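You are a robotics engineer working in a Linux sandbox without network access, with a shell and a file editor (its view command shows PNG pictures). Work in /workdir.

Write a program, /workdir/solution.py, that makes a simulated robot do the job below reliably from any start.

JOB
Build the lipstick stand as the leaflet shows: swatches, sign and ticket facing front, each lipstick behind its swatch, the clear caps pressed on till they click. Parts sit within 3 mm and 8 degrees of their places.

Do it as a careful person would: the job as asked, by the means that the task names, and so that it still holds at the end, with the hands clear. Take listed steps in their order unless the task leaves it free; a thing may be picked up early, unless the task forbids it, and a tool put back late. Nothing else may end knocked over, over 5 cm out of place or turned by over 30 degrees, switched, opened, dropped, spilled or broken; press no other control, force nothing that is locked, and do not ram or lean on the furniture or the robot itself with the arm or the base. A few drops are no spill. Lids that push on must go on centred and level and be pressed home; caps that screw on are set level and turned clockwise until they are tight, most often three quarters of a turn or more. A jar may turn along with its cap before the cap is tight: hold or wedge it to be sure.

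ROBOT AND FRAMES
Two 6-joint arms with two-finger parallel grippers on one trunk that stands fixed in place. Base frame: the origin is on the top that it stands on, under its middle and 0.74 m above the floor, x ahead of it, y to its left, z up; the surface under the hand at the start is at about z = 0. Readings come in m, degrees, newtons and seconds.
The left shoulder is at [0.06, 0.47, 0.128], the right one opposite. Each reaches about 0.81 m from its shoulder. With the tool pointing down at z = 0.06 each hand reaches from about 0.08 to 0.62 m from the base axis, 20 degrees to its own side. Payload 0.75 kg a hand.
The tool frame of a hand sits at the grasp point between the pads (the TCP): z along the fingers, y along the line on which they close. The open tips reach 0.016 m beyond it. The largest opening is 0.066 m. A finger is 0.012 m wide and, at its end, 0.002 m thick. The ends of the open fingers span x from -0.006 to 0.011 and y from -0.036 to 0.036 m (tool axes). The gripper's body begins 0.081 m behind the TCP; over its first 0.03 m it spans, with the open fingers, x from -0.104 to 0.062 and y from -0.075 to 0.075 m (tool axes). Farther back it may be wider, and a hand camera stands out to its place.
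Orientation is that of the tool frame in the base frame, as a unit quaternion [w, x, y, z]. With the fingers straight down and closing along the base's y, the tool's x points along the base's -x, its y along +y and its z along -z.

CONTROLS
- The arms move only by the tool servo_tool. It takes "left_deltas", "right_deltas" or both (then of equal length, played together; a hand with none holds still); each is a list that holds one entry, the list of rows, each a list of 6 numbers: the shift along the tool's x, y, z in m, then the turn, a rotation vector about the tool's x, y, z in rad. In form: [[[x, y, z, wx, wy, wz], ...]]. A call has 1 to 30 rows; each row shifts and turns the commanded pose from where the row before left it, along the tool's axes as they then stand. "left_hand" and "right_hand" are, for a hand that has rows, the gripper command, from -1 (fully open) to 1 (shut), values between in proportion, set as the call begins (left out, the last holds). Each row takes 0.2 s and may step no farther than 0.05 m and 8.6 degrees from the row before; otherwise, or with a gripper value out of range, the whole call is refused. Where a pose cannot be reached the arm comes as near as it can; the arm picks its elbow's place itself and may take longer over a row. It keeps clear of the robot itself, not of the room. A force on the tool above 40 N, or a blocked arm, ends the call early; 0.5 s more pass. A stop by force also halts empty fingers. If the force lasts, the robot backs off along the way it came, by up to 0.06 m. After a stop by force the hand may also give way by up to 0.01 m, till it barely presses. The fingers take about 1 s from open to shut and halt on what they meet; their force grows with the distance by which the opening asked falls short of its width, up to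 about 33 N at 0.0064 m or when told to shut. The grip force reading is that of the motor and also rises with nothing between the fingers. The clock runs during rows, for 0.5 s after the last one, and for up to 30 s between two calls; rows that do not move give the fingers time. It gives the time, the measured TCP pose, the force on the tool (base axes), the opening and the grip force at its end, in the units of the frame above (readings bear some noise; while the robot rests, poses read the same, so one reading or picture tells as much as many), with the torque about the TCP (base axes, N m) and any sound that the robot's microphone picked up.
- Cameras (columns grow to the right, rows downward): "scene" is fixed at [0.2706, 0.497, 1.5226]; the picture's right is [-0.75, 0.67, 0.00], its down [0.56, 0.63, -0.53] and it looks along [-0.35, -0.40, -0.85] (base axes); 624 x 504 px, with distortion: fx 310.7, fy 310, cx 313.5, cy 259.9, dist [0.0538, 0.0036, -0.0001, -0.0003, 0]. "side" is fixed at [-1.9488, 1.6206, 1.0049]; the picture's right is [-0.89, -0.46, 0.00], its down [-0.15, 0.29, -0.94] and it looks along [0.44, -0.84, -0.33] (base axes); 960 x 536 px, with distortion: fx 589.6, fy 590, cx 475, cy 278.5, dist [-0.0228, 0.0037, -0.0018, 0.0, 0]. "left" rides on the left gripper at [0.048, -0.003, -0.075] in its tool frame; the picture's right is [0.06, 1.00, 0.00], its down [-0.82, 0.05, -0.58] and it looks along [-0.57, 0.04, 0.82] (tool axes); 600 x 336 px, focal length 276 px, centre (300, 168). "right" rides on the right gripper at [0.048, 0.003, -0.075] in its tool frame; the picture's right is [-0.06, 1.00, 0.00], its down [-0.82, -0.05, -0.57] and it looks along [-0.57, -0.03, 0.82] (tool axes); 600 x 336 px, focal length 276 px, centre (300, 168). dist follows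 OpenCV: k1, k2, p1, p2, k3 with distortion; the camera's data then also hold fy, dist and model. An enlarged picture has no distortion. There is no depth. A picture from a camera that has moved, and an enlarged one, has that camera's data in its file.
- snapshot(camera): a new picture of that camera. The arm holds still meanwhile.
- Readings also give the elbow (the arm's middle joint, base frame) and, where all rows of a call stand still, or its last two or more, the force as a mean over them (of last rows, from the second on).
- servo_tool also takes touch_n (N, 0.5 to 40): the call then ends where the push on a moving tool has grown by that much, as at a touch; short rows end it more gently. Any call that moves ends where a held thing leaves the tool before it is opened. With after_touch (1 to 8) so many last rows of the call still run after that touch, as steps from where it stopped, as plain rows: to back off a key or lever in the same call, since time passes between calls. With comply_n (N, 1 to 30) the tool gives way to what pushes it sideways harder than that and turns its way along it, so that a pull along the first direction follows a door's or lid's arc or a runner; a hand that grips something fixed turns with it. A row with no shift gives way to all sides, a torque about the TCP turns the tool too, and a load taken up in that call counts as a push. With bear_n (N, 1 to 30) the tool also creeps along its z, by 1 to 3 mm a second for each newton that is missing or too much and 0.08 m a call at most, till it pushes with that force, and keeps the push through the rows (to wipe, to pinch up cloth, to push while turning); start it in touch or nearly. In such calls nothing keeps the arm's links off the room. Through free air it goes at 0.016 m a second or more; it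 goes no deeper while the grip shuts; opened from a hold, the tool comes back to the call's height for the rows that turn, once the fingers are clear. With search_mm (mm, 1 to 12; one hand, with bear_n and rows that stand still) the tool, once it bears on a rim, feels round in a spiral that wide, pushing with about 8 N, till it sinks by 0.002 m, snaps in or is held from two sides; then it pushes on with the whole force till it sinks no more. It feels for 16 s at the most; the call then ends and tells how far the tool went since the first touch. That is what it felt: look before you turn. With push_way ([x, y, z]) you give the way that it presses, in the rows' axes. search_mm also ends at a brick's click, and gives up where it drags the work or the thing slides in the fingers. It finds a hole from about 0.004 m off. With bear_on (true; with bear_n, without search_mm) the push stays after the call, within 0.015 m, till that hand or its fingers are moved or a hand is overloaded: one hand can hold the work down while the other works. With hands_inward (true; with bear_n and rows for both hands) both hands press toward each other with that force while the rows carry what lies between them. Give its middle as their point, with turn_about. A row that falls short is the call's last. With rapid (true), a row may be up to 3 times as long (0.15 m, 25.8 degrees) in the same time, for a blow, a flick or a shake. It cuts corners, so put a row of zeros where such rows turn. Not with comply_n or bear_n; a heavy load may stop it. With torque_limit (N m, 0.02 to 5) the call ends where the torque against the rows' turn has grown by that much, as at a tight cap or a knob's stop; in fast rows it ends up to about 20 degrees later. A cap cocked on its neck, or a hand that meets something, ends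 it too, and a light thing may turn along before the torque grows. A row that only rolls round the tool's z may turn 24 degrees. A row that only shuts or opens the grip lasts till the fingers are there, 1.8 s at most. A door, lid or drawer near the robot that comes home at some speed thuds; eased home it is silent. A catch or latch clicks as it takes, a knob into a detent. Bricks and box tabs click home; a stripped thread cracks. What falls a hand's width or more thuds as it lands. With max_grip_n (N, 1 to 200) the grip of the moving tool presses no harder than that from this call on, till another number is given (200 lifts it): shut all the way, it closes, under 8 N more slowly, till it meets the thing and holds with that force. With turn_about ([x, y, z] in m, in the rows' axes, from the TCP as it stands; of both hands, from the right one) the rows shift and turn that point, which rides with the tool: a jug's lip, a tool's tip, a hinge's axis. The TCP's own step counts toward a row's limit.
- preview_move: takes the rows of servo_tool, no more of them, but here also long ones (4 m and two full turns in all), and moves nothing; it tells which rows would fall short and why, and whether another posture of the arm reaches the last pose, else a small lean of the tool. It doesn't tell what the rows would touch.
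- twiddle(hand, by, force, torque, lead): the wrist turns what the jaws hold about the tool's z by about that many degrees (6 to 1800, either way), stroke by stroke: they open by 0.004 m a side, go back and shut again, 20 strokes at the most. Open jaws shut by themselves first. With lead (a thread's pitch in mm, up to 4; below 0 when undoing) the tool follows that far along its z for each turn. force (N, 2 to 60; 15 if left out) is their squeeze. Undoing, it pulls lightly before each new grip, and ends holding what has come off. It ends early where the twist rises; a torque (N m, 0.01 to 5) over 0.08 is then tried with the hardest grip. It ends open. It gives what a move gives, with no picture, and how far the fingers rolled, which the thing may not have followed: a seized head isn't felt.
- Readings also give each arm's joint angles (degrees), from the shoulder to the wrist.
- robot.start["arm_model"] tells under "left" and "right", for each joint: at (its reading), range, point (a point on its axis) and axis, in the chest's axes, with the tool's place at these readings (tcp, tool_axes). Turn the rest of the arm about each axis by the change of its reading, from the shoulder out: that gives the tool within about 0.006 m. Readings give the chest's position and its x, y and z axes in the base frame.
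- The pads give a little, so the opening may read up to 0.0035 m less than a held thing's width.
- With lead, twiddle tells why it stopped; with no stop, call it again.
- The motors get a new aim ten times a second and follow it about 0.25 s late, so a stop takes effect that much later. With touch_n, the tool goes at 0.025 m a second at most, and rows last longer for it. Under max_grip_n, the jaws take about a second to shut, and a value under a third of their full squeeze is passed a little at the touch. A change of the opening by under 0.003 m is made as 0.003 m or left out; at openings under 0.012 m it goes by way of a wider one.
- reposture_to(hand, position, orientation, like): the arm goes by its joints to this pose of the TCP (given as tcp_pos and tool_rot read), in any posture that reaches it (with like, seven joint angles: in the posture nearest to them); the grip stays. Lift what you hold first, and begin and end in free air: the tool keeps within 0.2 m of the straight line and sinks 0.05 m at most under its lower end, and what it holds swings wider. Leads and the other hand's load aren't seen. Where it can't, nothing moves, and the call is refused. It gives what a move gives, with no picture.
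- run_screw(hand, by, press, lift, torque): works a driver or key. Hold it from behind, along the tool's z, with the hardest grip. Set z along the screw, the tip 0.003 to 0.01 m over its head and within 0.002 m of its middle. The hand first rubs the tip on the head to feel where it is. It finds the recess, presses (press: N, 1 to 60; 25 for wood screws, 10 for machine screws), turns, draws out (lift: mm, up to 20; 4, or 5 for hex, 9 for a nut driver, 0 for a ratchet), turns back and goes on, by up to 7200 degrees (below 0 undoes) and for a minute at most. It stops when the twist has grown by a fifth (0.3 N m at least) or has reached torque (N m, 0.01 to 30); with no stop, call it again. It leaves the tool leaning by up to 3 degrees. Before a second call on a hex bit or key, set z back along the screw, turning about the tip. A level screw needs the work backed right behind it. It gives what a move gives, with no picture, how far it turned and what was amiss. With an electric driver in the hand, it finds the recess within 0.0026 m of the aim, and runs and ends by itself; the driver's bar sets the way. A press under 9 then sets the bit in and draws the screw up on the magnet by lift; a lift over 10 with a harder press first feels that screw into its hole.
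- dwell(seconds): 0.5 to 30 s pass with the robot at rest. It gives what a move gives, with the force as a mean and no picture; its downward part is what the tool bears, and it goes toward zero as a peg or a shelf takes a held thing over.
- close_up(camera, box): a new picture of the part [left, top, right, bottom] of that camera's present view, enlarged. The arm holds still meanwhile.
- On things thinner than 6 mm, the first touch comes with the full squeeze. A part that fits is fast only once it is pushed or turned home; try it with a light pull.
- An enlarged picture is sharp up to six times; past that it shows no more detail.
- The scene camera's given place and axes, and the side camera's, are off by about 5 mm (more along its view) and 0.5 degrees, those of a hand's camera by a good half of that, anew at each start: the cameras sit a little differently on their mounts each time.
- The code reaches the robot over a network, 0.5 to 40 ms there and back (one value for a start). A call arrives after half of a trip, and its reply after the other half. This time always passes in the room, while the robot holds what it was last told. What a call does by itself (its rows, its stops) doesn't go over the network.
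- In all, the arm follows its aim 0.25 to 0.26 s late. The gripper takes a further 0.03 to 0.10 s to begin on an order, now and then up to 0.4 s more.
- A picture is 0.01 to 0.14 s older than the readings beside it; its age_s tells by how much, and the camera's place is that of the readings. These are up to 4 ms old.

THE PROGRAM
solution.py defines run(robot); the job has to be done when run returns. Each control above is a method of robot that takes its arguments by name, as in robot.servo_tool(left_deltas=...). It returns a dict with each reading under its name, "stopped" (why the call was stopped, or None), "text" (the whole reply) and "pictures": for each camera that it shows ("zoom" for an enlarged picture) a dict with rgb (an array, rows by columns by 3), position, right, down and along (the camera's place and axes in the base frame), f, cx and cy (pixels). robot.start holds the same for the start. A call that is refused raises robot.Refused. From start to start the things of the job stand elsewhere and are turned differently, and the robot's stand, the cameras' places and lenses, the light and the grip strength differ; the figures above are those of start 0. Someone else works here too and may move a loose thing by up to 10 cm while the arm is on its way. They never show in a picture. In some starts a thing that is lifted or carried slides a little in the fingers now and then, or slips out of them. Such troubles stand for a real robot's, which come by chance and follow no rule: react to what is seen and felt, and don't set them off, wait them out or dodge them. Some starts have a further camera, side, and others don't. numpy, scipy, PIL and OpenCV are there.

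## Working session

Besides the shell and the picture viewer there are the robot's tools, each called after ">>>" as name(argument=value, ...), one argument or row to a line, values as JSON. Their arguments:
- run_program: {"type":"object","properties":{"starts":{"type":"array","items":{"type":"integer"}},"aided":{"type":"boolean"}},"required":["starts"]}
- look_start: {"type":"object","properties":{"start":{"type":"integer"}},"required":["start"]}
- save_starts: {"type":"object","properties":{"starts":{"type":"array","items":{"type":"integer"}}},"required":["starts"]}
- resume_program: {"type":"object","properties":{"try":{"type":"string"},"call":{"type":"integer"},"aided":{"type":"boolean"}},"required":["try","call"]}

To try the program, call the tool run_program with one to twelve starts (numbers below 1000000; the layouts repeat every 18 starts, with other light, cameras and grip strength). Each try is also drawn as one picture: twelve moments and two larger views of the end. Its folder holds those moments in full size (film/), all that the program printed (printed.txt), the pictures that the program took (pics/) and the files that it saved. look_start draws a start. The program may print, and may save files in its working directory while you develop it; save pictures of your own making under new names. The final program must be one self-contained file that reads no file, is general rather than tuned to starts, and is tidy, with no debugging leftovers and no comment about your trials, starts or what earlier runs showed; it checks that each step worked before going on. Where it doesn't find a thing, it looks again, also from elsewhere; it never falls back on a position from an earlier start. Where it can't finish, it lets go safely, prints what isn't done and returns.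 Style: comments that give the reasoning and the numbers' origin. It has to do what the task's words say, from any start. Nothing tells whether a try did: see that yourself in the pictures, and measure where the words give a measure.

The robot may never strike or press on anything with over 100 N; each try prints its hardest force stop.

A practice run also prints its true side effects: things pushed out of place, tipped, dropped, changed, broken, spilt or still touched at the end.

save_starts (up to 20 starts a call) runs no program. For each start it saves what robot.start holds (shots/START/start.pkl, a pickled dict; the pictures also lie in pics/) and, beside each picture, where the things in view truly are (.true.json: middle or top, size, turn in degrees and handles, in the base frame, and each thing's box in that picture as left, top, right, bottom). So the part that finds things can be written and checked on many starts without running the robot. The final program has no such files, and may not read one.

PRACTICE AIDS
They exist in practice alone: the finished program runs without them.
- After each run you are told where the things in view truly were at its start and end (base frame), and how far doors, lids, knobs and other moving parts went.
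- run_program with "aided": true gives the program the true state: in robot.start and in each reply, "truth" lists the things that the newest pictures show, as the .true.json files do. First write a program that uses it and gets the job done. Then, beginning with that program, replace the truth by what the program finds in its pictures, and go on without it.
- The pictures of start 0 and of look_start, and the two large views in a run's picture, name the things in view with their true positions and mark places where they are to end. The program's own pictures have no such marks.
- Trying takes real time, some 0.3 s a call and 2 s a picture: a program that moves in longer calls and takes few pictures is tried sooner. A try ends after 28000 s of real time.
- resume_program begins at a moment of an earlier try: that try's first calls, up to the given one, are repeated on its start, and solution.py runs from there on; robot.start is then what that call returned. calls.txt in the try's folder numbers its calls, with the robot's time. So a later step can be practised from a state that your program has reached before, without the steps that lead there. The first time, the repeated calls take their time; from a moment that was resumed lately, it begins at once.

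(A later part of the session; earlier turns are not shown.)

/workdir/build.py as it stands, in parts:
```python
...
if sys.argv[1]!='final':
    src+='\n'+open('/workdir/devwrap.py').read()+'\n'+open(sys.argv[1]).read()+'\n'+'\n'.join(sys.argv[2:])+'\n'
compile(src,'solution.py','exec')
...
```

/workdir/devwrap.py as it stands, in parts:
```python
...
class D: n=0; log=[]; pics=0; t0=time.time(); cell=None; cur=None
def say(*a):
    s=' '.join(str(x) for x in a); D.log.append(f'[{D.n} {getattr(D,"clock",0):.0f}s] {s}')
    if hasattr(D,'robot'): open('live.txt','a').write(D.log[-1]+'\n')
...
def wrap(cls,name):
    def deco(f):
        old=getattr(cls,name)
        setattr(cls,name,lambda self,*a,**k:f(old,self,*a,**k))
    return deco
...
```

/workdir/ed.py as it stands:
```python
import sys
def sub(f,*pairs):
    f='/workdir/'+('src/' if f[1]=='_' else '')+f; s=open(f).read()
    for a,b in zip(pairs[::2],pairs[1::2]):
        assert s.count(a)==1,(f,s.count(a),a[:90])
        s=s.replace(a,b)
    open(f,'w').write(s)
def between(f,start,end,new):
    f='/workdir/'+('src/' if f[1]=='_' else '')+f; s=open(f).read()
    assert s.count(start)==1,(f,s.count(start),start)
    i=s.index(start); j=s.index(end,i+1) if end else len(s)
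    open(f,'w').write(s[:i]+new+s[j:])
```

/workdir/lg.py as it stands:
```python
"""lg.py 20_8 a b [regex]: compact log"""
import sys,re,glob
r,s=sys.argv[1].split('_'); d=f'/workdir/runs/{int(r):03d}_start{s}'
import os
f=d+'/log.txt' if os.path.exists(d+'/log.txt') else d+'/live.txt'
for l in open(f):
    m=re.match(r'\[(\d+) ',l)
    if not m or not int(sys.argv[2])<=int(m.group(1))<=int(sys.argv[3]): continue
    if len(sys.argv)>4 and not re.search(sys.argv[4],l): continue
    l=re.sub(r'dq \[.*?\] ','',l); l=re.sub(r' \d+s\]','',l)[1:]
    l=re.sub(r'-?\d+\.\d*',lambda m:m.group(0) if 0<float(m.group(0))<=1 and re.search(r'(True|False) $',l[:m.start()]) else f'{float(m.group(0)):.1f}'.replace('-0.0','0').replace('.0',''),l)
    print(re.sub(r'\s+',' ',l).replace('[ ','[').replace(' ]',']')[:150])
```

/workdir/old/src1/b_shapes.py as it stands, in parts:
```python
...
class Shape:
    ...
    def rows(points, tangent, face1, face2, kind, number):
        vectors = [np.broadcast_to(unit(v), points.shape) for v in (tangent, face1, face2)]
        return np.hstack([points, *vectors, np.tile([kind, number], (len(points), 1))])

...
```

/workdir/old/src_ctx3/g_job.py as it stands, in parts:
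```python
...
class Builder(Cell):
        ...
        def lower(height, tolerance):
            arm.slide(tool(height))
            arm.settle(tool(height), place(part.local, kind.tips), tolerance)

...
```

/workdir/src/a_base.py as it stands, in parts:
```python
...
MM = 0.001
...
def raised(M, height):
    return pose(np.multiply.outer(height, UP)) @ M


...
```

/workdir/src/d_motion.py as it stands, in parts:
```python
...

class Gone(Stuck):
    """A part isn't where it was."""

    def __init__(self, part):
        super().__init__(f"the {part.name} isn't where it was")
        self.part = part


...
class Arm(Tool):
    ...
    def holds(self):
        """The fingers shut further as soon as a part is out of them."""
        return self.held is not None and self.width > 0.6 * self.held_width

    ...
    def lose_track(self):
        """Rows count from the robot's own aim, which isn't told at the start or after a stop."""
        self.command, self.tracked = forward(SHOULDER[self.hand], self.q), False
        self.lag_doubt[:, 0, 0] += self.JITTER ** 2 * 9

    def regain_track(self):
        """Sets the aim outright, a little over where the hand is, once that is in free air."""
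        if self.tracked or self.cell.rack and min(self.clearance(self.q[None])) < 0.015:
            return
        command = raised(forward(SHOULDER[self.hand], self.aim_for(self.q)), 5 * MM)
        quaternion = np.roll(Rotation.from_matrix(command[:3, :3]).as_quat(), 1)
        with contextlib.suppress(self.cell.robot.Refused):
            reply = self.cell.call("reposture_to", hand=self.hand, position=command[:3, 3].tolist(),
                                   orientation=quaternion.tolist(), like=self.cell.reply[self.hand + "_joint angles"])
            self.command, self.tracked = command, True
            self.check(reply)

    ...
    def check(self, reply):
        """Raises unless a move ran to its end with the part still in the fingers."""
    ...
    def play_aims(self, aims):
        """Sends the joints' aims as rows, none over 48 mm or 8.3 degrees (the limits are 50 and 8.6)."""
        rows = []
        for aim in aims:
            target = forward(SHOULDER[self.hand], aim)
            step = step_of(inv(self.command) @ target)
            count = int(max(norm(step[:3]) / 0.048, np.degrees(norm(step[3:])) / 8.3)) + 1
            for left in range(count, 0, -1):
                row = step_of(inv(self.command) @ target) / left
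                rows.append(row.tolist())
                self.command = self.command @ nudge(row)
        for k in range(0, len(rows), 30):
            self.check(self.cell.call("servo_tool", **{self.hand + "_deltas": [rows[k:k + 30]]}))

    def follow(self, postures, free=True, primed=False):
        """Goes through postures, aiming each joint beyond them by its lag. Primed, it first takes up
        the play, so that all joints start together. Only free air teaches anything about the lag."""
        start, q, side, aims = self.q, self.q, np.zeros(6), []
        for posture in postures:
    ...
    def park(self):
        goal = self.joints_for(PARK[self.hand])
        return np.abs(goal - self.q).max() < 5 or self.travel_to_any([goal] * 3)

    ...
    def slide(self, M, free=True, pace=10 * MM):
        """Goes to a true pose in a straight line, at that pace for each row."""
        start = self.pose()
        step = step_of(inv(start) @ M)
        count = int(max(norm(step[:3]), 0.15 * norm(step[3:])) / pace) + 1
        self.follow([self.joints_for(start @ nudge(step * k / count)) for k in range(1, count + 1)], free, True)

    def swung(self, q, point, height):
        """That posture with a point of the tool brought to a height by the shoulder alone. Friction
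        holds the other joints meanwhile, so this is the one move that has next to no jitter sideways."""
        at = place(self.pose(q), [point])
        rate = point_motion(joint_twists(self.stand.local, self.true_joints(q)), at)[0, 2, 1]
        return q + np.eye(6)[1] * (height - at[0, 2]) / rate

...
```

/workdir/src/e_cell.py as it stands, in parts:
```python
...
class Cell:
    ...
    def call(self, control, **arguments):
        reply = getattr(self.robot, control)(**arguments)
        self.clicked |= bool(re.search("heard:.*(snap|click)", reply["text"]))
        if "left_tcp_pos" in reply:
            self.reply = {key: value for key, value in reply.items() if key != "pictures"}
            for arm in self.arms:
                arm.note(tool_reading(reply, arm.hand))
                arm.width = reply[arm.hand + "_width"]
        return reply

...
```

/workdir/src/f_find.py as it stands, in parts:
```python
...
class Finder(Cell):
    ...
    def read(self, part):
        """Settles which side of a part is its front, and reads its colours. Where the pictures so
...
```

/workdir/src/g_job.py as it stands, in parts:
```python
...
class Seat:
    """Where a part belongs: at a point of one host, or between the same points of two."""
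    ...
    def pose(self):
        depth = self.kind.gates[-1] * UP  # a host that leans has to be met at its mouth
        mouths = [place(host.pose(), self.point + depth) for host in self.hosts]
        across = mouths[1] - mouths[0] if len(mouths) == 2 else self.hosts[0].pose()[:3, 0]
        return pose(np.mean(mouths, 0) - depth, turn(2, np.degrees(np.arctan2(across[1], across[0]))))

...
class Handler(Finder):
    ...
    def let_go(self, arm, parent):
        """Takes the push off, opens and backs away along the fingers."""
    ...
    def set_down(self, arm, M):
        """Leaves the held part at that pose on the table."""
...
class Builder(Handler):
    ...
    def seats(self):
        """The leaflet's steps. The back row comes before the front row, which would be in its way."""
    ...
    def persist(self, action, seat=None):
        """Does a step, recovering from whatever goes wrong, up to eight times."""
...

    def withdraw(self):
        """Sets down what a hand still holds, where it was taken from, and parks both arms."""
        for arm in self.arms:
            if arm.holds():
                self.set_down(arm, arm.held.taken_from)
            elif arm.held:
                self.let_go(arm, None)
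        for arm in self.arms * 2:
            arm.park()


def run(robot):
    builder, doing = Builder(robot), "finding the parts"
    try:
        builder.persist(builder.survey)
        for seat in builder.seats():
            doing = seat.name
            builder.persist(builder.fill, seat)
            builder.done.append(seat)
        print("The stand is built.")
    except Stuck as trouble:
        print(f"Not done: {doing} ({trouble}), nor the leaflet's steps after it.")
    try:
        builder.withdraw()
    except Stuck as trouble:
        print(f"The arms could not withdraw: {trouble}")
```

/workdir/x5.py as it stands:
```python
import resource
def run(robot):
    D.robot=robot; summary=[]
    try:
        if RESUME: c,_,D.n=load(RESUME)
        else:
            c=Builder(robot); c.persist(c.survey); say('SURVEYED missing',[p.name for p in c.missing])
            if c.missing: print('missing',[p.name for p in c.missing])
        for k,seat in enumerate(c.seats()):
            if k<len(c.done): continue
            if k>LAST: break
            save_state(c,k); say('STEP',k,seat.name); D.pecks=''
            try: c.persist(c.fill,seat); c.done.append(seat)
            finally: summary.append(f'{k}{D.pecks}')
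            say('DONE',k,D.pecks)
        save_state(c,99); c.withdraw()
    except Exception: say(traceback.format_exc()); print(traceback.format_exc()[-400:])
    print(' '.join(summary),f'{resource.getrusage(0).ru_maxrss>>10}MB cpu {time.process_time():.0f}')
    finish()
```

```bash
cd /workdir && cat > t.py <<'E'
from ed import *
between('g_job.py','    def withdraw(self):',None,'''    def withdraw(self):
        """Sets down what a hand still holds, where it was taken from or else straight below, and parks."""
        for arm in self.arms:
            with contextlib.suppress(Stuck):
                if arm.holds():
                    self.set_down(arm, arm.held.taken_from)
            with contextlib.suppress(Stuck):
                while arm.holds() and arm.lower(8 * MM):
                    pass
            if arm.held:
                self.let_go(arm, None)
        for arm in self.arms * 2:
            arm.park()


def run(robot):
    builder, doing = Builder(robot), "finding the parts"
    try:
        builder.persist(builder.survey)
        for seat in builder.seats():
            doing = seat.name
            builder.persist(builder.fill, seat)
            builder.done.append(seat)
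        print("The stand is built.")
    except Stuck as trouble:
        print(f"Not done: {doing} ({trouble}), nor the leaflet's steps after it.")
    try:
        builder.withdraw()
    except Stuck as trouble:
        print(f"The arms could not withdraw: {trouble}.")
''')
sub('d_motion.py',
'''    def swung(self, q, point, height):''','''    def lower(self, step):
        """Goes down by a step; False if something bears the hand before it is half way."""
        level = self.pose()[2, 3]
        self.slide(raised(self.pose(), -step), free=False, pace=2.5 * MM)
        return self.pose()[2, 3] < level - step / 2

    def swung(self, q, point, height):''',
'''        with contextlib.suppress(self.cell.robot.Refused):
''','''        with contextlib.suppress(Refusal):
''',
'''class Gone(Stuck):''','''class Refusal(Stuck):
    """The robot turned a call down, so nothing has moved."""


class Gone(Stuck):''',
'''        rows = []
        for aim in aims:
''','''        rows, before = [], self.command
        for aim in aims:
''')
sub('d_motion.py','''        rows, before = [], self.command
''','''        rows = []
''')
sub('e_cell.py','''        reply = getattr(self.robot, control)(**arguments)
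''','''        try:
            reply = getattr(self.robot, control)(**arguments)
        except self.robot.Refused as reason:
            raise Refusal(f"the robot refused {control}: {reason}") from reason
''')
sub('d_motion.py','''        for k in range(0, len(rows), 30):
            self.check(self.cell.call("servo_tool", **{self.hand + "_deltas": [rows[k:k + 30]]}))
''','''        try:
            for k in range(0, len(rows), 30):
                self.check(self.cell.call("servo_tool", **{self.hand + "_deltas": [rows[k:k + 30]]}))
        except Refusal:
            self.lose_track()
            raise
''')
s=open('devwrap.py').read()
s+='''
SKIP_CLICK=()
Cell.clicked=False; Seat.entered=True
@wrap(Handler,'click')
def _(old,self,arm,point):
    if arm.held and len(self.done) in SKIP_CLICK: return True
    r=old(self,arm,point)
    if not r: say('SLID'); D.pecks+='S'
    return r
@wrap(Handler,'push_home')
def _(old,self,seat):
    say('PUSH_HOME'); D.pecks+='P'; old(self,seat)
'''
open('devwrap.py','w').write(s)
E
python t.py && python build.py x5.py SAVE_PICS=True "SKIP_CLICK=(11,13,15)" && df -h /workdir | tail -1 && du -sh runs
```

```text
/dev/vda        252G   20G   62G  24% /
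18G	runs
```

>>> run_program(
  starts=[15,16,17,24,26,29,30,32,21,40],
  aided=true,
)

```text
start 15: the program ran to its end; ended at 1589 s after 977 calls; force stops 0; side effects: none; picture: runs/034_start15/film.png
truly, at the start (base frame, m): lipstick stand plinth middle [0.28, -0.031, 0.011], turned -82.0 degrees; stepped side panel middle [0.341, 0.21, 0.066], turned -90.0 degrees; stepped side panel middle [0.341, 0.15, 0.066], turned -90.0 degrees; pale swatch bar middle [0.371, -0.3, 0.008], turned -93.0 degrees; dark swatch bar middle [0.457, -0.296, 0.008], turned -89.0 degrees; header sign middle [0.453, 0.23, 0.047], turned -90.0 degrees; price ticket middle [0.336, 0.29, 0.028], turned -90.0 degrees; white swab cup middle [0.188, 0.126, 0.021], turned -90.0 degrees; grey swab cup middle [0.211, 0.207, 0.021], turned -78.0 degrees; beige lipstick middle [0.298, -0.337, 0.034], turned -89.0 degrees; pink lipstick middle [0.32, -0.198, 0.034], turned -94.0 degrees; orange lipstick middle [0.26, -0.482, 0.034], turned -128.0 degrees; red lipstick middle [0.172, -0.262, 0.034], turned -98.0 degrees; purple lipstick middle [0.255, -0.435, 0.034], turned -119.0 degrees; brown lipstick middle [0.272, -0.213, 0.034], turned -80.0 degrees; sponge applicator middle [0.266, 0.448, 0.013], turned -90.0 degrees
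truly, at the end (base frame, m): lipstick stand plinth middle [0.279, -0.03, 0.011], turned -82.0 degrees; stepped side panel middle [0.293, 0.058, 0.07], turned -82.0 degrees; stepped side panel middle [0.316, -0.111, 0.07], turned -82.0 degrees; pale swatch bar middle [0.272, -0.03, 0.046], turned -82.0 degrees; dark swatch bar middle [0.313, -0.025, 0.086], turned -82.0 degrees; header sign middle [0.346, -0.022, 0.145], turned -82.0 degrees; price ticket middle [0.214, -0.039, 0.032], turned -82.0 degrees; white swab cup middle [0.212, 0.035, 0.035], turned -170.0 degrees; grey swab cup middle [0.232, -0.112, 0.035], turned 51.0 degrees; beige lipstick middle [0.265, 0.017, 0.076], turned -172.0 degrees; pink lipstick middle [0.272, -0.03, 0.076], turned 139.0 degrees; orange lipstick middle [0.278, -0.076, 0.076], turned -15.0 degrees; red lipstick middle [0.307, 0.022, 0.116], turned -37.0 degrees; purple lipstick middle [0.313, -0.024, 0.116], turned 37.0 degrees; brown lipstick middle [0.32, -0.071, 0.116], turned 3.0 degrees; lipstick cap middle [0.272, -0.03, 0.096], turned 136.0 degrees
0+H 1+H 2+H 3+H 4+---h+++H 5+H 6+H 7+H 8--+H 9--+H 10+H 11++HP(8) 12+---h+--+H(12) 13++HP(12) 14++H(12) 15++HP(20) 16++H(16) 17+H 18+H 19+H 307MB cpu 176
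calls 977 pics 162 2513s

start 16: the program ran to its end; ended at 1537 s after 888 calls; force stops 0; side effects: none; picture: runs/034_start16/film.png
truly, at the start (base frame, m): lipstick stand plinth middle [0.279, -0.006, 0.011], turned -94.0 degrees; stepped side panel middle [0.341, 0.21, 0.066], turned -90.0 degrees; stepped side panel middle [0.341, 0.15, 0.066], turned -90.0 degrees; pale swatch bar middle [0.369, -0.297, 0.008], turned -88.0 degrees; dark swatch bar middle [0.435, -0.322, 0.008], turned -85.0 degrees; header sign middle [0.453, 0.23, 0.047], turned -90.0 degrees; price ticket middle [0.336, 0.29, 0.028], turned -90.0 degrees; white swab cup middle [0.197, 0.154, 0.021], turned -58.0 degrees; grey swab cup middle [0.175, 0.233, 0.021], turned -103.0 degrees; beige lipstick middle [0.315, -0.294, 0.034], turned -94.0 degrees; pink lipstick middle [0.195, -0.149, 0.034], turned -94.0 degrees; orange lipstick middle [0.138, -0.373, 0.034], turned -72.0 degrees; red lipstick middle [0.27, -0.177, 0.034], turned -67.0 degrees; purple lipstick middle [0.268, -0.373, 0.034], turned -83.0 degrees; brown lipstick middle [0.159, -0.291, 0.034], turned -105.0 degrees; lipstick cap middle [0.121, -0.129, 0.022], turned -97.0 degrees
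truly, at the end (base frame, m): lipstick stand plinth middle [0.279, -0.006, 0.011], turned -94.0 degrees; stepped side panel middle [0.31, 0.078, 0.07], turned -94.0 degrees; stepped side panel middle [0.299, -0.092, 0.07], turned -94.0 degrees; pale swatch bar middle [0.271, -0.004, 0.046], turned -94.0 degrees; dark swatch bar middle [0.312, -0.007, 0.086], turned -93.0 degrees; header sign middle [0.346, -0.01, 0.145], turned -94.0 degrees; price ticket middle [0.213, -0.002, 0.032], turned -94.0 degrees; white swab cup middle [0.226, 0.072, 0.035], turned 75.0 degrees; grey swab cup middle [0.217, -0.077, 0.035], turned 12.0 degrees; beige lipstick middle [0.274, 0.042, 0.076], turned 174.0 degrees; pink lipstick middle [0.271, -0.004, 0.076], turned -37.0 degrees; orange lipstick middle [0.269, -0.052, 0.076], turned 136.0 degrees; red lipstick middle [0.315, 0.039, 0.116], turned -162.0 degrees; purple lipstick middle [0.312, -0.007, 0.116], turned 139.0 degrees; brown lipstick middle [0.31, -0.054, 0.116], turned 119.0 degrees; lipstick cap middle [0.315, 0.039, 0.136], turned -43.0 degrees
Setback at the sign: the left arm was stopped in row 9 (left hand): the held thing left the tool; the commanded pose is now the measured one.
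0+H 1+H 2+H 3+H 4!+++H 5+H 6+H 7+H 8+H 9-+H 10x-+H 11+-+HP(16) 12++H(16) 13++HP(12) 14++H(16) 15++HP(12) 16++H(20) 17+H 18+H 19+H 378MB cpu 155
calls 887 pics 169 2302s

start 17: the program ran to its end; ended at 1450 s after 926 calls; force stops 0; side effects: none; picture: runs/034_start17/film.png
truly, at the start (base frame, m): lipstick stand plinth middle [0.291, -0.037, 0.011], turned -90.0 degrees; stepped side panel middle [0.341, 0.21, 0.066], turned -90.0 degrees; stepped side panel middle [0.341, 0.15, 0.066], turned -90.0 degrees; pale swatch bar middle [0.345, -0.292, 0.008], turned -91.0 degrees; dark swatch bar middle [0.43, -0.343, 0.008], turned -96.0 degrees; header sign middle [0.453, 0.23, 0.047], turned -90.0 degrees; price ticket middle [0.336, 0.29, 0.028], turned -90.0 degrees; white swab cup middle [0.177, 0.121, 0.021], turned -83.0 degrees; grey swab cup middle [0.203, 0.218, 0.021], turned -99.0 degrees; beige lipstick middle [0.283, -0.352, 0.034], turned -87.0 degrees; pink lipstick middle [0.284, -0.183, 0.034], turned -108.0 degrees; orange lipstick middle [0.148, -0.358, 0.034], turned -78.0 degrees; red lipstick middle [0.179, -0.14, 0.034], turned -86.0 degrees; purple lipstick middle [0.275, -0.407, 0.034], turned -55.0 degrees; brown lipstick middle [0.27, -0.262, 0.034], turned -101.0 degrees; lipstick cap middle [0.241, -0.213, 0.022], turned -76.0 degrees
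truly, at the end (base frame, m): lipstick stand plinth middle [0.291, -0.036, 0.011], turned -90.0 degrees; stepped side panel middle [0.317, -0.121, 0.07], turned -90.0 degrees; stepped side panel middle [0.317, 0.049, 0.07], turned -90.0 degrees; pale swatch bar middle [0.284, -0.035, 0.046], turned -90.0 degrees; dark swatch bar middle [0.326, -0.035, 0.086], turned -90.0 degrees; header sign middle [0.359, -0.036, 0.145], turned -90.0 degrees; price ticket middle [0.225, -0.037, 0.032], turned -90.0 degrees; white swab cup middle [0.233, 0.038, 0.035], turned -127.0 degrees; grey swab cup middle [0.233, -0.112, 0.035], turned 6.0 degrees; beige lipstick middle [0.284, 0.012, 0.076], turned -180.0 degrees; pink lipstick middle [0.284, -0.035, 0.076], turned 161.0 degrees; orange lipstick middle [0.284, -0.082, 0.076], turned -2.0 degrees; red lipstick middle [0.326, 0.011, 0.116], turned -41.0 degrees; purple lipstick middle [0.326, -0.035, 0.116], turned 66.0 degrees; brown lipstick middle [0.326, -0.082, 0.116], turned -12.0 degrees; lipstick cap middle [0.326, 0.011, 0.136], turned -16.0 degrees
0+H 1+H 2+H 3+H 4+-++H 5+H 6+H 7+H 8+H 9+H 10xxxxxx+H 11+-+HP(12) 12+-+H(20) 13+--+HP(20) 14+---h++H(16) 15++HP(12) 16++H(12) 17+H 18-+H 19+H 313MB cpu 136
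calls 926 pics 155 2295s

start 24: the program ran to its end; ended at 1434 s after 882 calls; force stops 0; side effects: none; picture: runs/034_start24/film.png
truly, at the start (base frame, m): lipstick stand plinth middle [0.255, -0.038, 0.011], turned -84.0 degrees; stepped side panel middle [0.341, 0.21, 0.066], turned -90.0 degrees; stepped side panel middle [0.341, 0.15, 0.066], turned -90.0 degrees; pale swatch bar middle [0.356, -0.359, 0.008], turned -99.0 degrees; dark swatch bar middle [0.433, -0.321, 0.008], turned -93.0 degrees; header sign middle [0.453, 0.23, 0.047], turned -90.0 degrees; price ticket middle [0.336, 0.29, 0.028], turned -90.0 degrees; white swab cup middle [0.241, 0.154, 0.021], turned -62.0 degrees; grey swab cup middle [0.223, 0.236, 0.021], turned -81.0 degrees; beige lipstick middle [0.371, -0.214, 0.034], turned -125.0 degrees; pink lipstick middle [0.277, -0.201, 0.034], turned -89.0 degrees; orange lipstick middle [0.291, -0.441, 0.034], turned -94.0 degrees; red lipstick middle [0.328, -0.2, 0.034], turned -78.0 degrees; purple lipstick middle [0.156, -0.368, 0.034], turned -63.0 degrees; brown lipstick middle [0.272, -0.333, 0.034], turned -116.0 degrees; lipstick cap middle [0.29, -0.397, 0.022], turned -84.0 degrees
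truly, at the end (base frame, m): lipstick stand plinth middle [0.255, -0.038, 0.011], turned -84.0 degrees; stepped side panel middle [0.272, 0.049, 0.07], turned -85.0 degrees; stepped side panel middle [0.288, -0.12, 0.07], turned -84.0 degrees; pale swatch bar middle [0.247, -0.038, 0.046], turned -84.0 degrees; dark swatch bar middle [0.288, -0.035, 0.086], turned -85.0 degrees; header sign middle [0.321, -0.032, 0.145], turned -84.0 degrees; price ticket middle [0.189, -0.044, 0.032], turned -85.0 degrees; white swab cup middle [0.189, 0.031, 0.035], turned -85.0 degrees; grey swab cup middle [0.205, -0.118, 0.035], turned -135.0 degrees; beige lipstick middle [0.242, 0.008, 0.076], turned 154.0 degrees; pink lipstick middle [0.247, -0.037, 0.076], turned 158.0 degrees; orange lipstick middle [0.252, -0.085, 0.076], turned -13.0 degrees; red lipstick middle [0.284, 0.012, 0.116], turned 165.0 degrees; purple lipstick middle [0.287, -0.035, 0.116], turned 33.0 degrees; brown lipstick middle [0.292, -0.081, 0.116], turned -19.0 degrees; lipstick cap middle [0.242, 0.008, 0.096], turned -158.0 degrees
Setback at the sign: the right arm can't make way.
0+H 1+H 2+H 3+H 4!+++H 5+H 6xxxx+H 7+H 8+H 9+H 10+H 11++HP(16) 12++H(20) 13++HP(20) 14++H(12) 15+--+HP(12) 16++H(12) 17+H 18+H 19+H 303MB cpu 159
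calls 882 pics 155 2282s

start 26: the program ran to its end; ended at 470 s after 181 calls; force stops 0; side effects: none; picture: runs/034_start26/film.png
truly, at the start (base frame, m): lipstick stand plinth middle [0.262, 0.023, 0.011], turned -61.0 degrees; stepped side panel middle [0.341, 0.26, 0.066], turned -90.0 degrees; stepped side panel middle [0.341, 0.2, 0.066], turned -90.0 degrees; pale swatch bar middle [0.327, -0.259, 0.008], turned -88.0 degrees; dark swatch bar middle [0.409, -0.234, 0.008], turned -97.0 degrees; header sign middle [0.453, 0.28, 0.047], turned -90.0 degrees; price ticket middle [0.336, 0.34, 0.028], turned -90.0 degrees; white swab cup middle [0.208, 0.228, 0.021], turned -93.0 degrees; grey swab cup middle [0.14, 0.221, 0.021], turned -119.0 degrees; beige lipstick middle [0.159, -0.282, 0.034], turned -108.0 degrees; pink lipstick middle [0.259, -0.146, 0.034], turned -88.0 degrees; orange lipstick middle [0.157, -0.362, 0.034], turned -72.0 degrees; red lipstick middle [0.272, -0.193, 0.034], turned -97.0 degrees; purple lipstick middle [0.259, -0.284, 0.034], turned -75.0 degrees; brown lipstick middle [0.154, -0.211, 0.034], turned -123.0 degrees; lipstick stand leaflet middle [0.58, -0.318, 0.133], turned -89.0 degrees
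truly, at the end (base frame, m): lipstick stand plinth middle [0.262, 0.023, 0.011], turned -61.0 degrees; stepped side panel middle [0.243, 0.11, 0.07], turned -61.0 degrees; stepped side panel middle [0.325, -0.039, 0.07], turned -61.0 degrees; pale swatch bar middle [0.346, -0.305, 0.008], turned -89.0 degrees; dark swatch bar middle [0.409, -0.234, 0.008], turned -97.0 degrees; header sign middle [0.453, 0.28, 0.047], turned -90.0 degrees; price ticket middle [0.336, 0.34, 0.028], turned -90.0 degrees; white swab cup middle [0.208, 0.228, 0.021], turned -93.0 degrees; grey swab cup middle [0.14, 0.221, 0.021], turned -119.0 degrees; beige lipstick middle [0.159, -0.282, 0.034], turned -108.0 degrees; pink lipstick middle [0.259, -0.146, 0.034], turned -88.0 degrees; orange lipstick middle [0.157, -0.362, 0.034], turned -72.0 degrees; red lipstick middle [0.272, -0.193, 0.034], turned -97.0 degrees; purple lipstick middle [0.259, -0.284, 0.034], turned -75.0 degrees; brown lipstick middle [0.154, -0.211, 0.034], turned -123.0 degrees; lipstick cap middle [0.098, -0.016, 0.022], turned -95.0 degrees
Setback at the pale bar: the bar isn't where it was.
Setback at the pale bar: no hand can take the bar to its place.
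Setback at the pale bar: no hand can take the bar to its place.
Setback at the pale bar: no hand can take the bar to its place.
Setback at the pale bar: no hand can take the bar to its place.
Setback at the pale bar: no hand can take the bar to its place.
Setback at the pale bar: no hand can take the bar to its place.
Setback at the pale bar: no hand can take the bar to its place.
          ~^^^^^^^^^^^^^^^^^
  File "solution.py", line 2382, in _
    say('MOVE_ASIDE',part.name); old(self,part,seat); say('moved to',part.pose()[:3,3]*1000,part.pose()[:3,2])
                                 ~~~^^^^^^^^^^^^^^^^
  File "solution.py", line 1868, in move_aside
    raise Stuck(f"no hand can take the {part.name} to its place")
<run_path>.Stuck: no hand can take the bar to its place

0+H 1+H 2!!!!!!! 334MB cpu 126
calls 181 pics 58 729s

start 29: the program ran to its end; ended at 1374 s after 896 calls; force stops 0; side effects: none; picture: runs/034_start29/film.png
truly, at the start (base frame, m): lipstick stand plinth middle [0.305, -0.012, 0.011], turned -95.0 degrees; stepped side panel middle [0.341, 0.21, 0.066], turned -90.0 degrees; stepped side panel middle [0.341, 0.15, 0.066], turned -90.0 degrees; pale swatch bar middle [0.34, -0.345, 0.008], turned -104.0 degrees; dark swatch bar middle [0.429, -0.364, 0.008], turned -94.0 degrees; header sign middle [0.453, 0.23, 0.047], turned -90.0 degrees; price ticket middle [0.336, 0.29, 0.028], turned -90.0 degrees; white swab cup middle [0.138, 0.133, 0.021], turned -85.0 degrees; grey swab cup middle [0.133, 0.239, 0.021], turned -101.0 degrees; beige lipstick middle [0.143, -0.265, 0.034], turned -67.0 degrees; pink lipstick middle [0.333, -0.208, 0.034], turned -99.0 degrees; orange lipstick middle [0.252, -0.443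, 0.034], turned -99.0 degrees; red lipstick middle [0.275, -0.194, 0.034], turned -118.0 degrees; purple lipstick middle [0.169, -0.376, 0.034], turned -72.0 degrees; brown lipstick middle [0.27, -0.293, 0.034], turned -92.0 degrees; eye brush middle [0.266, 0.492, 0.013], turned -90.0 degrees
truly, at the end (base frame, m): lipstick stand plinth middle [0.305, -0.012, 0.011], turned -95.0 degrees; stepped side panel middle [0.323, -0.099, 0.07], turned -95.0 degrees; stepped side panel middle [0.338, 0.071, 0.07], turned -95.0 degrees; pale swatch bar middle [0.297, -0.01, 0.046], turned -95.0 degrees; dark swatch bar middle [0.339, -0.014, 0.086], turned -95.0 degrees; header sign middle [0.372, -0.019, 0.145], turned -95.0 degrees; price ticket middle [0.239, -0.006, 0.032], turned -95.0 degrees; white swab cup middle [0.255, 0.067, 0.035], turned 44.0 degrees; grey swab cup middle [0.24, -0.081, 0.035], turned 27.0 degrees; beige lipstick middle [0.302, 0.037, 0.076], turned 134.0 degrees; pink lipstick middle [0.297, -0.01, 0.076], turned 150.0 degrees; orange lipstick middle [0.293, -0.057, 0.076], turned 154.0 degrees; red lipstick middle [0.343, 0.032, 0.116], turned -49.0 degrees; purple lipstick middle [0.338, -0.014, 0.116], turned 41.0 degrees; brown lipstick middle [0.335, -0.06, 0.116], turned 139.0 degrees; lipstick cap middle [0.343, 0.032, 0.136], turned -90.0 degrees
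0+H 1+H 2+H 3+H 4+-+-+H 5+H 6x+H 7+H 8+H 9+H 10-+H 11++HP(16) 12++H(16) 13+---h++HP(16) 14++H(16) 15++HP(12) 16++H(16) 17+H 18+H 19+H 311MB cpu 137
calls 896 pics 151 2158s

start 30: the program ran to its end; ended at 1369 s after 850 calls; force stops 0; side effects: none; picture: runs/034_start30/film.png
truly, at the start (base frame, m): lipstick stand plinth middle [0.291, -0.026, 0.011], turned -106.0 degrees; stepped side panel middle [0.341, 0.21, 0.066], turned -90.0 degrees; stepped side panel middle [0.341, 0.15, 0.066], turned -90.0 degrees; pale swatch bar middle [0.351, -0.336, 0.008], turned -104.0 degrees; dark swatch bar middle [0.44, -0.311, 0.008], turned -87.0 degrees; header sign middle [0.453, 0.23, 0.047], turned -90.0 degrees; price ticket middle [0.336, 0.29, 0.028], turned -90.0 degrees; white swab cup middle [0.103, 0.08, 0.021], turned -62.0 degrees; grey swab cup middle [0.226, 0.145, 0.021], turned -75.0 degrees; beige lipstick middle [0.279, -0.344, 0.034], turned -81.0 degrees; pink lipstick middle [0.331, -0.19, 0.034], turned -68.0 degrees; orange lipstick middle [0.28, -0.497, 0.034], turned -101.0 degrees; red lipstick middle [0.277, -0.217, 0.034], turned -99.0 degrees; purple lipstick middle [0.269, -0.419, 0.034], turned -105.0 degrees; brown lipstick middle [0.168, -0.245, 0.034], turned -76.0 degrees; lipstick cap middle [0.148, -0.205, 0.022], turned -88.0 degrees
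truly, at the end (base frame, m): lipstick stand plinth middle [0.291, -0.026, 0.011], turned -106.0 degrees; stepped side panel middle [0.292, -0.115, 0.07], turned -106.0 degrees; stepped side panel middle [0.339, 0.049, 0.07], turned -106.0 degrees; pale swatch bar middle [0.283, -0.023, 0.046], turned -106.0 degrees; dark swatch bar middle [0.323, -0.036, 0.086], turned -106.0 degrees; header sign middle [0.355, -0.044, 0.145], turned -106.0 degrees; price ticket middle [0.227, -0.008, 0.032], turned -106.0 degrees; white swab cup middle [0.256, 0.062, 0.035], turned 71.0 degrees; grey swab cup middle [0.215, -0.083, 0.035], turned -136.0 degrees; beige lipstick middle [0.297, 0.022, 0.076], turned -8.0 degrees; pink lipstick middle [0.284, -0.022, 0.076], turned -175.0 degrees; orange lipstick middle [0.271, -0.068, 0.076], turned 34.0 degrees; red lipstick middle [0.336, 0.01, 0.116], turned -40.0 degrees; purple lipstick middle [0.323, -0.036, 0.116], turned 118.0 degrees; brown lipstick middle [0.311, -0.08, 0.116], turned -33.0 degrees; lipstick cap middle [0.336, 0.01, 0.136], turned -51.0 degrees
0+H 1+H 2+H 3+H 4+++H 5+H 6+H 7+H 8+H 9+H 10+H 11++HP(12) 12++H(12) 13++HP(20) 14++H(12) 15++HP(20) 16++H(20) 17--+H 18+H 19+H 301MB cpu 136
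calls 848 pics 149 2130s

start 32: the program ran to its end; ended at 1651 s after 987 calls; force stops 0; side effects: none; picture: runs/034_start32/film.png
truly, at the start (base frame, m): lipstick stand plinth middle [0.322, 0.029, 0.011], turned -87.0 degrees; stepped side panel middle [0.341, 0.26, 0.066], turned -90.0 degrees; stepped side panel middle [0.341, 0.2, 0.066], turned -90.0 degrees; pale swatch bar middle [0.347, -0.227, 0.008], turned -98.0 degrees; dark swatch bar middle [0.428, -0.205, 0.008], turned -91.0 degrees; header sign middle [0.453, 0.28, 0.047], turned -90.0 degrees; price ticket middle [0.336, 0.34, 0.028], turned -90.0 degrees; white swab cup middle [0.136, 0.076, 0.021], turned -92.0 degrees; grey swab cup middle [0.182, 0.245, 0.021], turned -62.0 degrees; beige lipstick middle [0.282, -0.291, 0.034], turned -83.0 degrees; pink lipstick middle [0.148, -0.119, 0.034], turned -53.0 degrees; orange lipstick middle [0.392, -0.426, 0.034], turned -73.0 degrees; red lipstick middle [0.269, -0.145, 0.034], turned -122.0 degrees; purple lipstick middle [0.143, -0.349, 0.034], turned -97.0 degrees; brown lipstick middle [0.155, -0.208, 0.034], turned -99.0 degrees; lipstick cap middle [0.258, -0.218, 0.022], turned -72.0 degrees
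truly, at the end (base frame, m): lipstick stand plinth middle [0.322, 0.029, 0.011], turned -87.0 degrees; stepped side panel middle [0.342, 0.116, 0.07], turned -87.0 degrees; stepped side panel middle [0.352, -0.054, 0.07], turned -87.0 degrees; pale swatch bar middle [0.314, 0.03, 0.046], turned -87.0 degrees; dark swatch bar middle [0.355, 0.032, 0.086], turned -87.0 degrees; header sign middle [0.389, 0.032, 0.145], turned -87.0 degrees; price ticket middle [0.256, 0.025, 0.032], turned -87.0 degrees; white swab cup middle [0.26, 0.102, 0.035], turned 60.0 degrees; grey swab cup middle [0.268, -0.049, 0.035], turned -125.0 degrees; beige lipstick middle [0.311, 0.077, 0.076], turned -5.0 degrees; pink lipstick middle [0.314, 0.03, 0.076], turned 10.0 degrees; orange lipstick middle [0.317, -0.017, 0.076], turned 21.0 degrees; red lipstick middle [0.353, 0.079, 0.116], turned -58.0 degrees; purple lipstick middle [0.355, 0.033, 0.116], turned 9.0 degrees; brown lipstick middle [0.358, -0.015, 0.116], turned -33.0 degrees; lipstick cap middle [0.311, 0.077, 0.096], turned 108.0 degrees
Setback at the sign: the left arm was stopped in row 9 (left hand): the held thing left the tool; the commanded pose is now the measured one.
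0+H 1+H 2+H 3+H 4!++---h+++H 5+H 6xx+H 7+H 8+H 9+H 10+H 11++HP(8) 12+-+H(20) 13++HP(20) 14++H(20) 15++HP(16) 16+--+H(16) 17+H 18+H 19+H 362MB cpu 200
calls 987 pics 187 2540s

start 21: the program ran to its end; ended at 1297 s after 760 calls; force stops 0; side effects: none; picture: runs/034_start21/film.png
truly, at the start (base frame, m): lipstick stand plinth middle [0.312, 0.002, 0.011], turned -93.0 degrees; stepped side panel middle [0.341, 0.26, 0.066], turned -90.0 degrees; stepped side panel middle [0.341, 0.2, 0.066], turned -90.0 degrees; pale swatch bar middle [0.331, -0.303, 0.008], turned -96.0 degrees; dark swatch bar middle [0.42, -0.267, 0.008], turned -104.0 degrees; header sign middle [0.453, 0.28, 0.047], turned -90.0 degrees; price ticket middle [0.336, 0.34, 0.028], turned -90.0 degrees; white swab cup middle [0.102, 0.098, 0.021], turned -81.0 degrees; grey swab cup middle [0.187, 0.217, 0.021], turned -96.0 degrees; beige lipstick middle [0.156, -0.282, 0.034], turned -55.0 degrees; pink lipstick middle [0.178, -0.1, 0.034], turned -101.0 degrees; orange lipstick middle [0.208, -0.443, 0.034], turned -109.0 degrees; red lipstick middle [0.279, -0.168, 0.034], turned -125.0 degrees; purple lipstick middle [0.252, -0.284, 0.034], turned -87.0 degrees; lipstick cap middle [0.341, -0.167, 0.022], turned -126.0 degrees; lipstick stand leaflet middle [0.598, -0.214, 0.133], turned -89.0 degrees
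truly, at the end (base frame, m): lipstick stand plinth middle [0.312, 0.002, 0.011], turned -93.0 degrees; stepped side panel middle [0.342, 0.086, 0.07], turned -93.0 degrees; stepped side panel middle [0.333, -0.084, 0.07], turned -93.0 degrees; pale swatch bar middle [0.305, 0.003, 0.046], turned -93.0 degrees; dark swatch bar middle [0.346, 0.0, 0.086], turned -93.0 degrees; header sign middle [0.379, -0.002, 0.145], turned -93.0 degrees; price ticket middle [0.336, 0.34, 0.028], turned -90.0 degrees; white swab cup middle [0.102, 0.098, 0.021], turned -81.0 degrees; grey swab cup middle [0.187, 0.217, 0.021], turned -96.0 degrees; beige lipstick middle [0.307, 0.051, 0.076], turned -178.0 degrees; pink lipstick middle [0.305, 0.004, 0.076], turned -45.0 degrees; orange lipstick middle [0.302, -0.043, 0.076], turned 98.0 degrees; red lipstick middle [0.349, 0.046, 0.116], turned 158.0 degrees; purple lipstick middle [0.346, -0.001, 0.116], turned -179.0 degrees; brown lipstick middle [0.344, -0.048, 0.116], turned 113.0 degrees; lipstick cap middle [0.349, 0.046, 0.136], turned 159.0 degrees
[71] LYING cap [ 189.99 -359.69]
Setback at the sign: the sign slipped out of the fingers.
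Setback at the sign: the left arm was stopped in row 1 (left hand): the held thing left the tool; the commanded pose is now the measured one.
Setback at the sign: the sign isn't where it was.
Setback at the cap of the front middle lipstick: the right arm fell short.
Setback at the cap of the front right lipstick: no hand can take the cap to its place.
Setback at the cap of the front right lipstick: no hand can take the cap to its place.
Setback at the cap of the front right lipstick: no hand can take the cap to its place.
Setback at the cap of the front right lipstick: no hand can take the cap to its place.
Setback at the cap of the front right lipstick: no hand can take the cap to its place.
Setback at the cap of the front right lipstick: no hand can take the cap to its place.
Setback at the cap of the front right lipstick: no hand can take the cap to its place.
Setback at the cap of the front right lipstick: no hand can take the cap to its place.
          ~^^^^^^^^^^^^^^^^^
  File "solution.py", line 2382, in _
    say('MOVE_ASIDE',part.name); old(self,part,seat); say('moved to',part.pose()[:3,3]*1000,part.pose()[:3,2])
                                 ~~~^^^^^^^^^^^^^^^^
  File "solution.py", line 1868, in move_aside
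    raise Stuck(f"no hand can take the {part.name} to its place")
<run_path>.Stuck: no hand can take the cap to its place

0+H 1+H 2+H 3+H 4!!!+++H 5+H 6+H 7+H 8-+H 9+H 10xxxxx---h+H 11++HP(16) 12++H(16) 13++HP(12) 14++H(12) 15!xxx++HP(16) 16!!!!!!! 386MB cpu 169
calls 760 pics 141 2069s

start 40: the program ran to its end; ended at 1538 s after 893 calls; force stops 0; side effects: none; picture: runs/034_start40/film.png
truly, at the start (base frame, m): lipstick stand plinth middle [0.273, 0.035, 0.011], turned -73.0 degrees; stepped side panel middle [0.341, 0.26, 0.066], turned -90.0 degrees; stepped side panel middle [0.341, 0.2, 0.066], turned -90.0 degrees; pale swatch bar middle [0.352, -0.23, 0.008], turned -101.0 degrees; dark swatch bar middle [0.448, -0.235, 0.008], turned -95.0 degrees; header sign middle [0.453, 0.28, 0.047], turned -90.0 degrees; price ticket middle [0.336, 0.34, 0.028], turned -90.0 degrees; white swab cup middle [0.167, 0.222, 0.021], turned -78.0 degrees; grey swab cup middle [0.224, 0.304, 0.021], turned -123.0 degrees; beige lipstick middle [0.158, -0.252, 0.034], turned -90.0 degrees; pink lipstick middle [0.277, -0.13, 0.034], turned -110.0 degrees; orange lipstick middle [0.151, -0.32, 0.034], turned -107.0 degrees; red lipstick middle [0.149, -0.177, 0.034], turned -104.0 degrees; purple lipstick middle [0.159, -0.376, 0.034], turned -82.0 degrees; brown lipstick middle [0.269, -0.243, 0.034], turned -73.0 degrees; lipstick cap middle [0.278, -0.195, 0.022], turned -80.0 degrees
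truly, at the end (base frame, m): lipstick stand plinth middle [0.273, 0.036, 0.011], turned -73.0 degrees; stepped side panel middle [0.272, 0.125, 0.07], turned -73.0 degrees; stepped side panel middle [0.323, -0.037, 0.07], turned -73.0 degrees; pale swatch bar middle [0.266, 0.034, 0.046], turned -73.0 degrees; dark swatch bar middle [0.306, 0.047, 0.086], turned -73.0 degrees; header sign middle [0.338, 0.056, 0.145], turned -73.0 degrees; price ticket middle [0.21, 0.017, 0.032], turned -73.0 degrees; white swab cup middle [0.196, 0.09, 0.035], turned 74.0 degrees; grey swab cup middle [0.241, -0.052, 0.035], turned 0.0 degrees; beige lipstick middle [0.252, 0.08, 0.076], turned 135.0 degrees; pink lipstick middle [0.266, 0.034, 0.076], turned 164.0 degrees; orange lipstick middle [0.28, -0.01, 0.076], turned 104.0 degrees; red lipstick middle [0.292, 0.091, 0.116], turned 136.0 degrees; purple lipstick middle [0.306, 0.046, 0.116], turned 146.0 degrees; brown lipstick middle [0.32, 0.002, 0.116], turned -161.0 degrees; lipstick cap middle [0.306, 0.046, 0.136], turned -170.0 degrees
0+H 1+H 2+H 3+H 4+++H 5+H 6xx+H 7+H 8+H 9+H 10+H 11+-+HP(20) 12++H(16) 13++HP(16) 14++H(16) 15++HP(12) 16++H(16) 17+H 18+H 19+H 356MB cpu 219
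calls 893 pics 169 2520s
```

```bash
cd /workdir; python lg.py 34_26 140 185 | cut -c1-150 | grep -v "fit \|follow_chain" | head -60
```

```text
142 settle left 5 calls [-0.1 -0.1 0.1 0 -0.2 -0.1] 
143 peck left 3 mm [0.2 0.2 -0.9] F [-3.5, 5.7, -1.8] w=25 
143 PECK True 
144 slide left 5 mm [0.1 0.1 1.2] F [5.2, -7.6, 2.4] w=25 
145 press 3 mm [0.1 0 -0.1] F [1.4, -1.8, 7.4] w=25 
146 track left f=578 plinth True 1.00 n=28 z=0.4 [-0.1 -0.1 -0.1 0 0 0] 
146 track left f=578 panel True 0.97 n=175 z=0.9 [0 0 -0.1 0 0 0] 
146 seat error panel 0.3 0.5 0.1 
146 HOME True 
148 grip left 36 -> 35.8 0 
149 slide left 7 mm [0.1 -0.6 0.2] F [0.2, -0.8, -5.7] w=35.8 
150 track left f=480 plinth True 0.99 n=106 z=0.6 [-0.2 -0.3 -0.1 0 0 0.1] 
150 track left f=480 panel True 0.95 n=208 z=0.7 [0 -0.4 -0.4 0 0.1 0.1] 
150 seat error panel 0.5 0.2 0.1 
150 DONE 1 +H 
150 STEP 2 pale bar 
152 track right f=276 bar True 0.88 n=407 z=1.4 [-0.8 -0.2 0.2 0 0.1 0.1] 
152 read bar [-0.5 -1.4 -1.4 -1.1 -1.4 -0.9 -1.2 -1.4 -1.5] -97->-97 
154 track right f=276 bar True 0.87 n=325 z=0.9 [-0.1 -0.2 -0.2 0 0 0] 
154 read bar [-0.5 -0.7 -0.9 -0.7 -1.3 -1 -0.7 -1.1 -1.6] -88->-88 
155 choose bar [333 -265.7 -0.1] right toolz [0 0 -1] toolx [1 0 0] w=38 spin 0 t=0.7 
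156 grip right 56 -> 55.7 0 
158 track right f=362 bar True 0.96 n=178 z=1.2 [-0.5 0 -0.1 0 0 0] 
159 slide right 4 mm [0.2 0 -0.2] F [1.4, 0.7, 3.2] w=55.7 
159 settle right 0 calls [0.3 0 -0.3 0.2 0.1 -0.3] 
160 track right f=276 bar False 0.07 n=184 z=0.1 [0 0 0 0 0 0] 
160 TROUBLE pale bar the bar isn't where it was 
161 grip right 55.7 -> 55.7 0.1 
162 slide right 5 mm [-1 -0.8 0.4] F [0.7, 0.1, -5.1] w=55.7 
162 strike_off bar [333 -265.7 -0.1] 
163 grip right 66 -> 65.6 0.1 
178 grip left 66 -> 65.9 0 
179 best_views 151 doubt 6.2 t=0.4 
181 try_at bar True [351.5 -311.6] -89 lean 0 [0.9 0.9] 7 closer 0.9 n=416 
181 read bar [-0.5 -0.6 -0.8 -0.3 -0.9 -0.7 -0.3 -0.9 -1.4] -89->-89 
181 choose NONE 
181 MOVE_ASIDE bar 
181 TROUBLE pale bar no hand can take the bar to its place 
181 choose NONE 
181 MOVE_ASIDE bar 
181 TROUBLE pale bar no hand can take the bar to its place 
181 choose NONE 
181 MOVE_ASIDE bar 
181 TROUBLE pale bar no hand can take the bar to its place 
181 choose NONE 
181 MOVE_ASIDE bar 
181 TROUBLE pale bar no hand can take the bar to its place 
181 choose NONE 
181 MOVE_ASIDE bar 
181 TROUBLE pale bar no hand can take the bar to its place 
181 choose NONE 
181 MOVE_ASIDE bar 
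181 TROUBLE pale bar no hand can take the bar to its place 
181 choose NONE 
181 MOVE_ASIDE bar 
181 Traceback (most recent call last): 
```

```bash
cd /workdir && python lg.py 34_21 690 765 "choose|TROUBLE|MOVE|STEP|read|track|try_at|strike|best_v|route|MAY" | cut -c1-150 | head -50; ls runs/034_start21/state* runs/034_start26/state* | tr '\n' ' '
```

```text
696 track right f=703 lipstick True 0.98 n=56 z=0.8 [0.2 0.4 0.5 0 -0.1 0] 
696 track right f=703 cap True 0.99 n=99 z=0.7 [0.1 0.2 0 -0.7 0.1 0] 
696 STEP 15 cap of the front middle lipstick 
697 choose cap [103.4 -329.1 0] right toolz [0.5 0 -0.9] toolx [-0.9 0 -0.5] w=21 spin 180 t=0.7 
703 track right f=656 cap True 0.98 n=146 z=1.1 [-0.2 -1.2 0 0 0 0] 
705 track right f=590 cap True 0.96 n=147 z=0.7 [0.2 0.1 -0.2 0 0 0] 
706 TROUBLE cap of the front middle lipstick the right arm fell short 
709 MAY NOT 
710 MAY NOT 
711 MAY NOT 
712 choose cap [103.5 -328 0] right toolz [0.5 0 -0.9] toolx [-0.9 0 -0.5] w=21 spin 15 t=0.8 
715 track right f=707 cap True 0.97 n=148 z=1.2 [0.1 -0.5 0 0 0 0] 
718 track right f=601 cap True 0.95 n=148 z=0.7 [-0.1 -0.2 0 0 0 0] 
725 route right False t=0.7 [10.6 19.9 40.9 130.8] 
725 route right False t=0.7 [10.6 19.9 40.9 130.8] 
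725 route right False t=0.7 [10.6 19.9 40.9 130.8] 
729 track right f=423 lipstick True 0.90 n=21 z=0.7 [-0.4 0.3 0.2 0 -0.1 0] 
729 track right f=423 cap True 0.99 n=111 z=1.1 [0.8 -0.4 -0.2 -0.6 0 0] 
729 best_views 70 doubt 0.7 t=0.3 
732 track left f=826 lipstick True 0.92 n=52 z=2 [0.9 -0.7 1.5 -0.1 -0.6 0] 
732 track left f=826 cap True 0.99 n=95 z=1.2 [-0.3 0.2 0 0.1 -0.1 -0.1] 
747 track right f=671 lipstick True 1.00 n=56 z=1.5 [-0.7 0.7 0.4 0.1 0 0.1] 
747 track right f=671 cap True 0.95 n=100 z=0.3 [0.1 0.1 -0.2 0 0.1 0] 
751 track right f=728 lipstick True 0.98 n=58 z=1.2 [0.4 0.3 0.5 -0.1 0.2 0] 
751 track right f=728 cap True 0.95 n=102 z=0.6 [0.2 0 -0.3 0 -0.1 0] 
760 STEP 16 cap of the front right lipstick 
760 choose NONE 
760 MOVE_ASIDE cap 
760 TROUBLE cap of the front right lipstick no hand can take the cap to its place 
760 choose NONE 
760 MOVE_ASIDE cap 
760 TROUBLE cap of the front right lipstick no hand can take the cap to its place 
760 choose NONE 
760 MOVE_ASIDE cap 
760 TROUBLE cap of the front right lipstick no hand can take the cap to its place 
760 choose NONE 
760 MOVE_ASIDE cap 
760 TROUBLE cap of the front right lipstick no hand can take the cap to its place 
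760 choose NONE 
760 MOVE_ASIDE cap 
760 TROUBLE cap of the front right lipstick no hand can take the cap to its place 
760 choose NONE 
760 MOVE_ASIDE cap 
760 TROUBLE cap of the front right lipstick no hand can take the cap to its place 
760 choose NONE 
760 MOVE_ASIDE cap 
760 TROUBLE cap of the front right lipstick no hand can take the cap to its place 
760 choose NONE 
760 MOVE_ASIDE cap 
runs/034_start21/state_0071.pkl runs/034_start21/state_0106.pkl runs/034_start21/state_0141.pkl runs/034_start21/state_0182.pkl runs/034_start21/state_0218.pkl runs/034_start21/state_0303.pkl runs/034_start21/state_0334.pkl runs/034_start21/state_0359.pkl runs/034_start21/state_0382.pkl runs/034_start21/state_0413.pkl runs/034_start21/state_0440.pkl runs/034_start21/state_0496.pkl runs/034_start21/state_0554.pkl runs/034_start21/state_0595.pkl runs/034_start21/state_0654.pkl runs/034_start21/state_0696.pkl runs/034_start21/state_0760.pkl runs/034_start26/state_0091.pkl runs/034_start26/state_0120.pkl runs/034_start26/state_0150.pkl 
```

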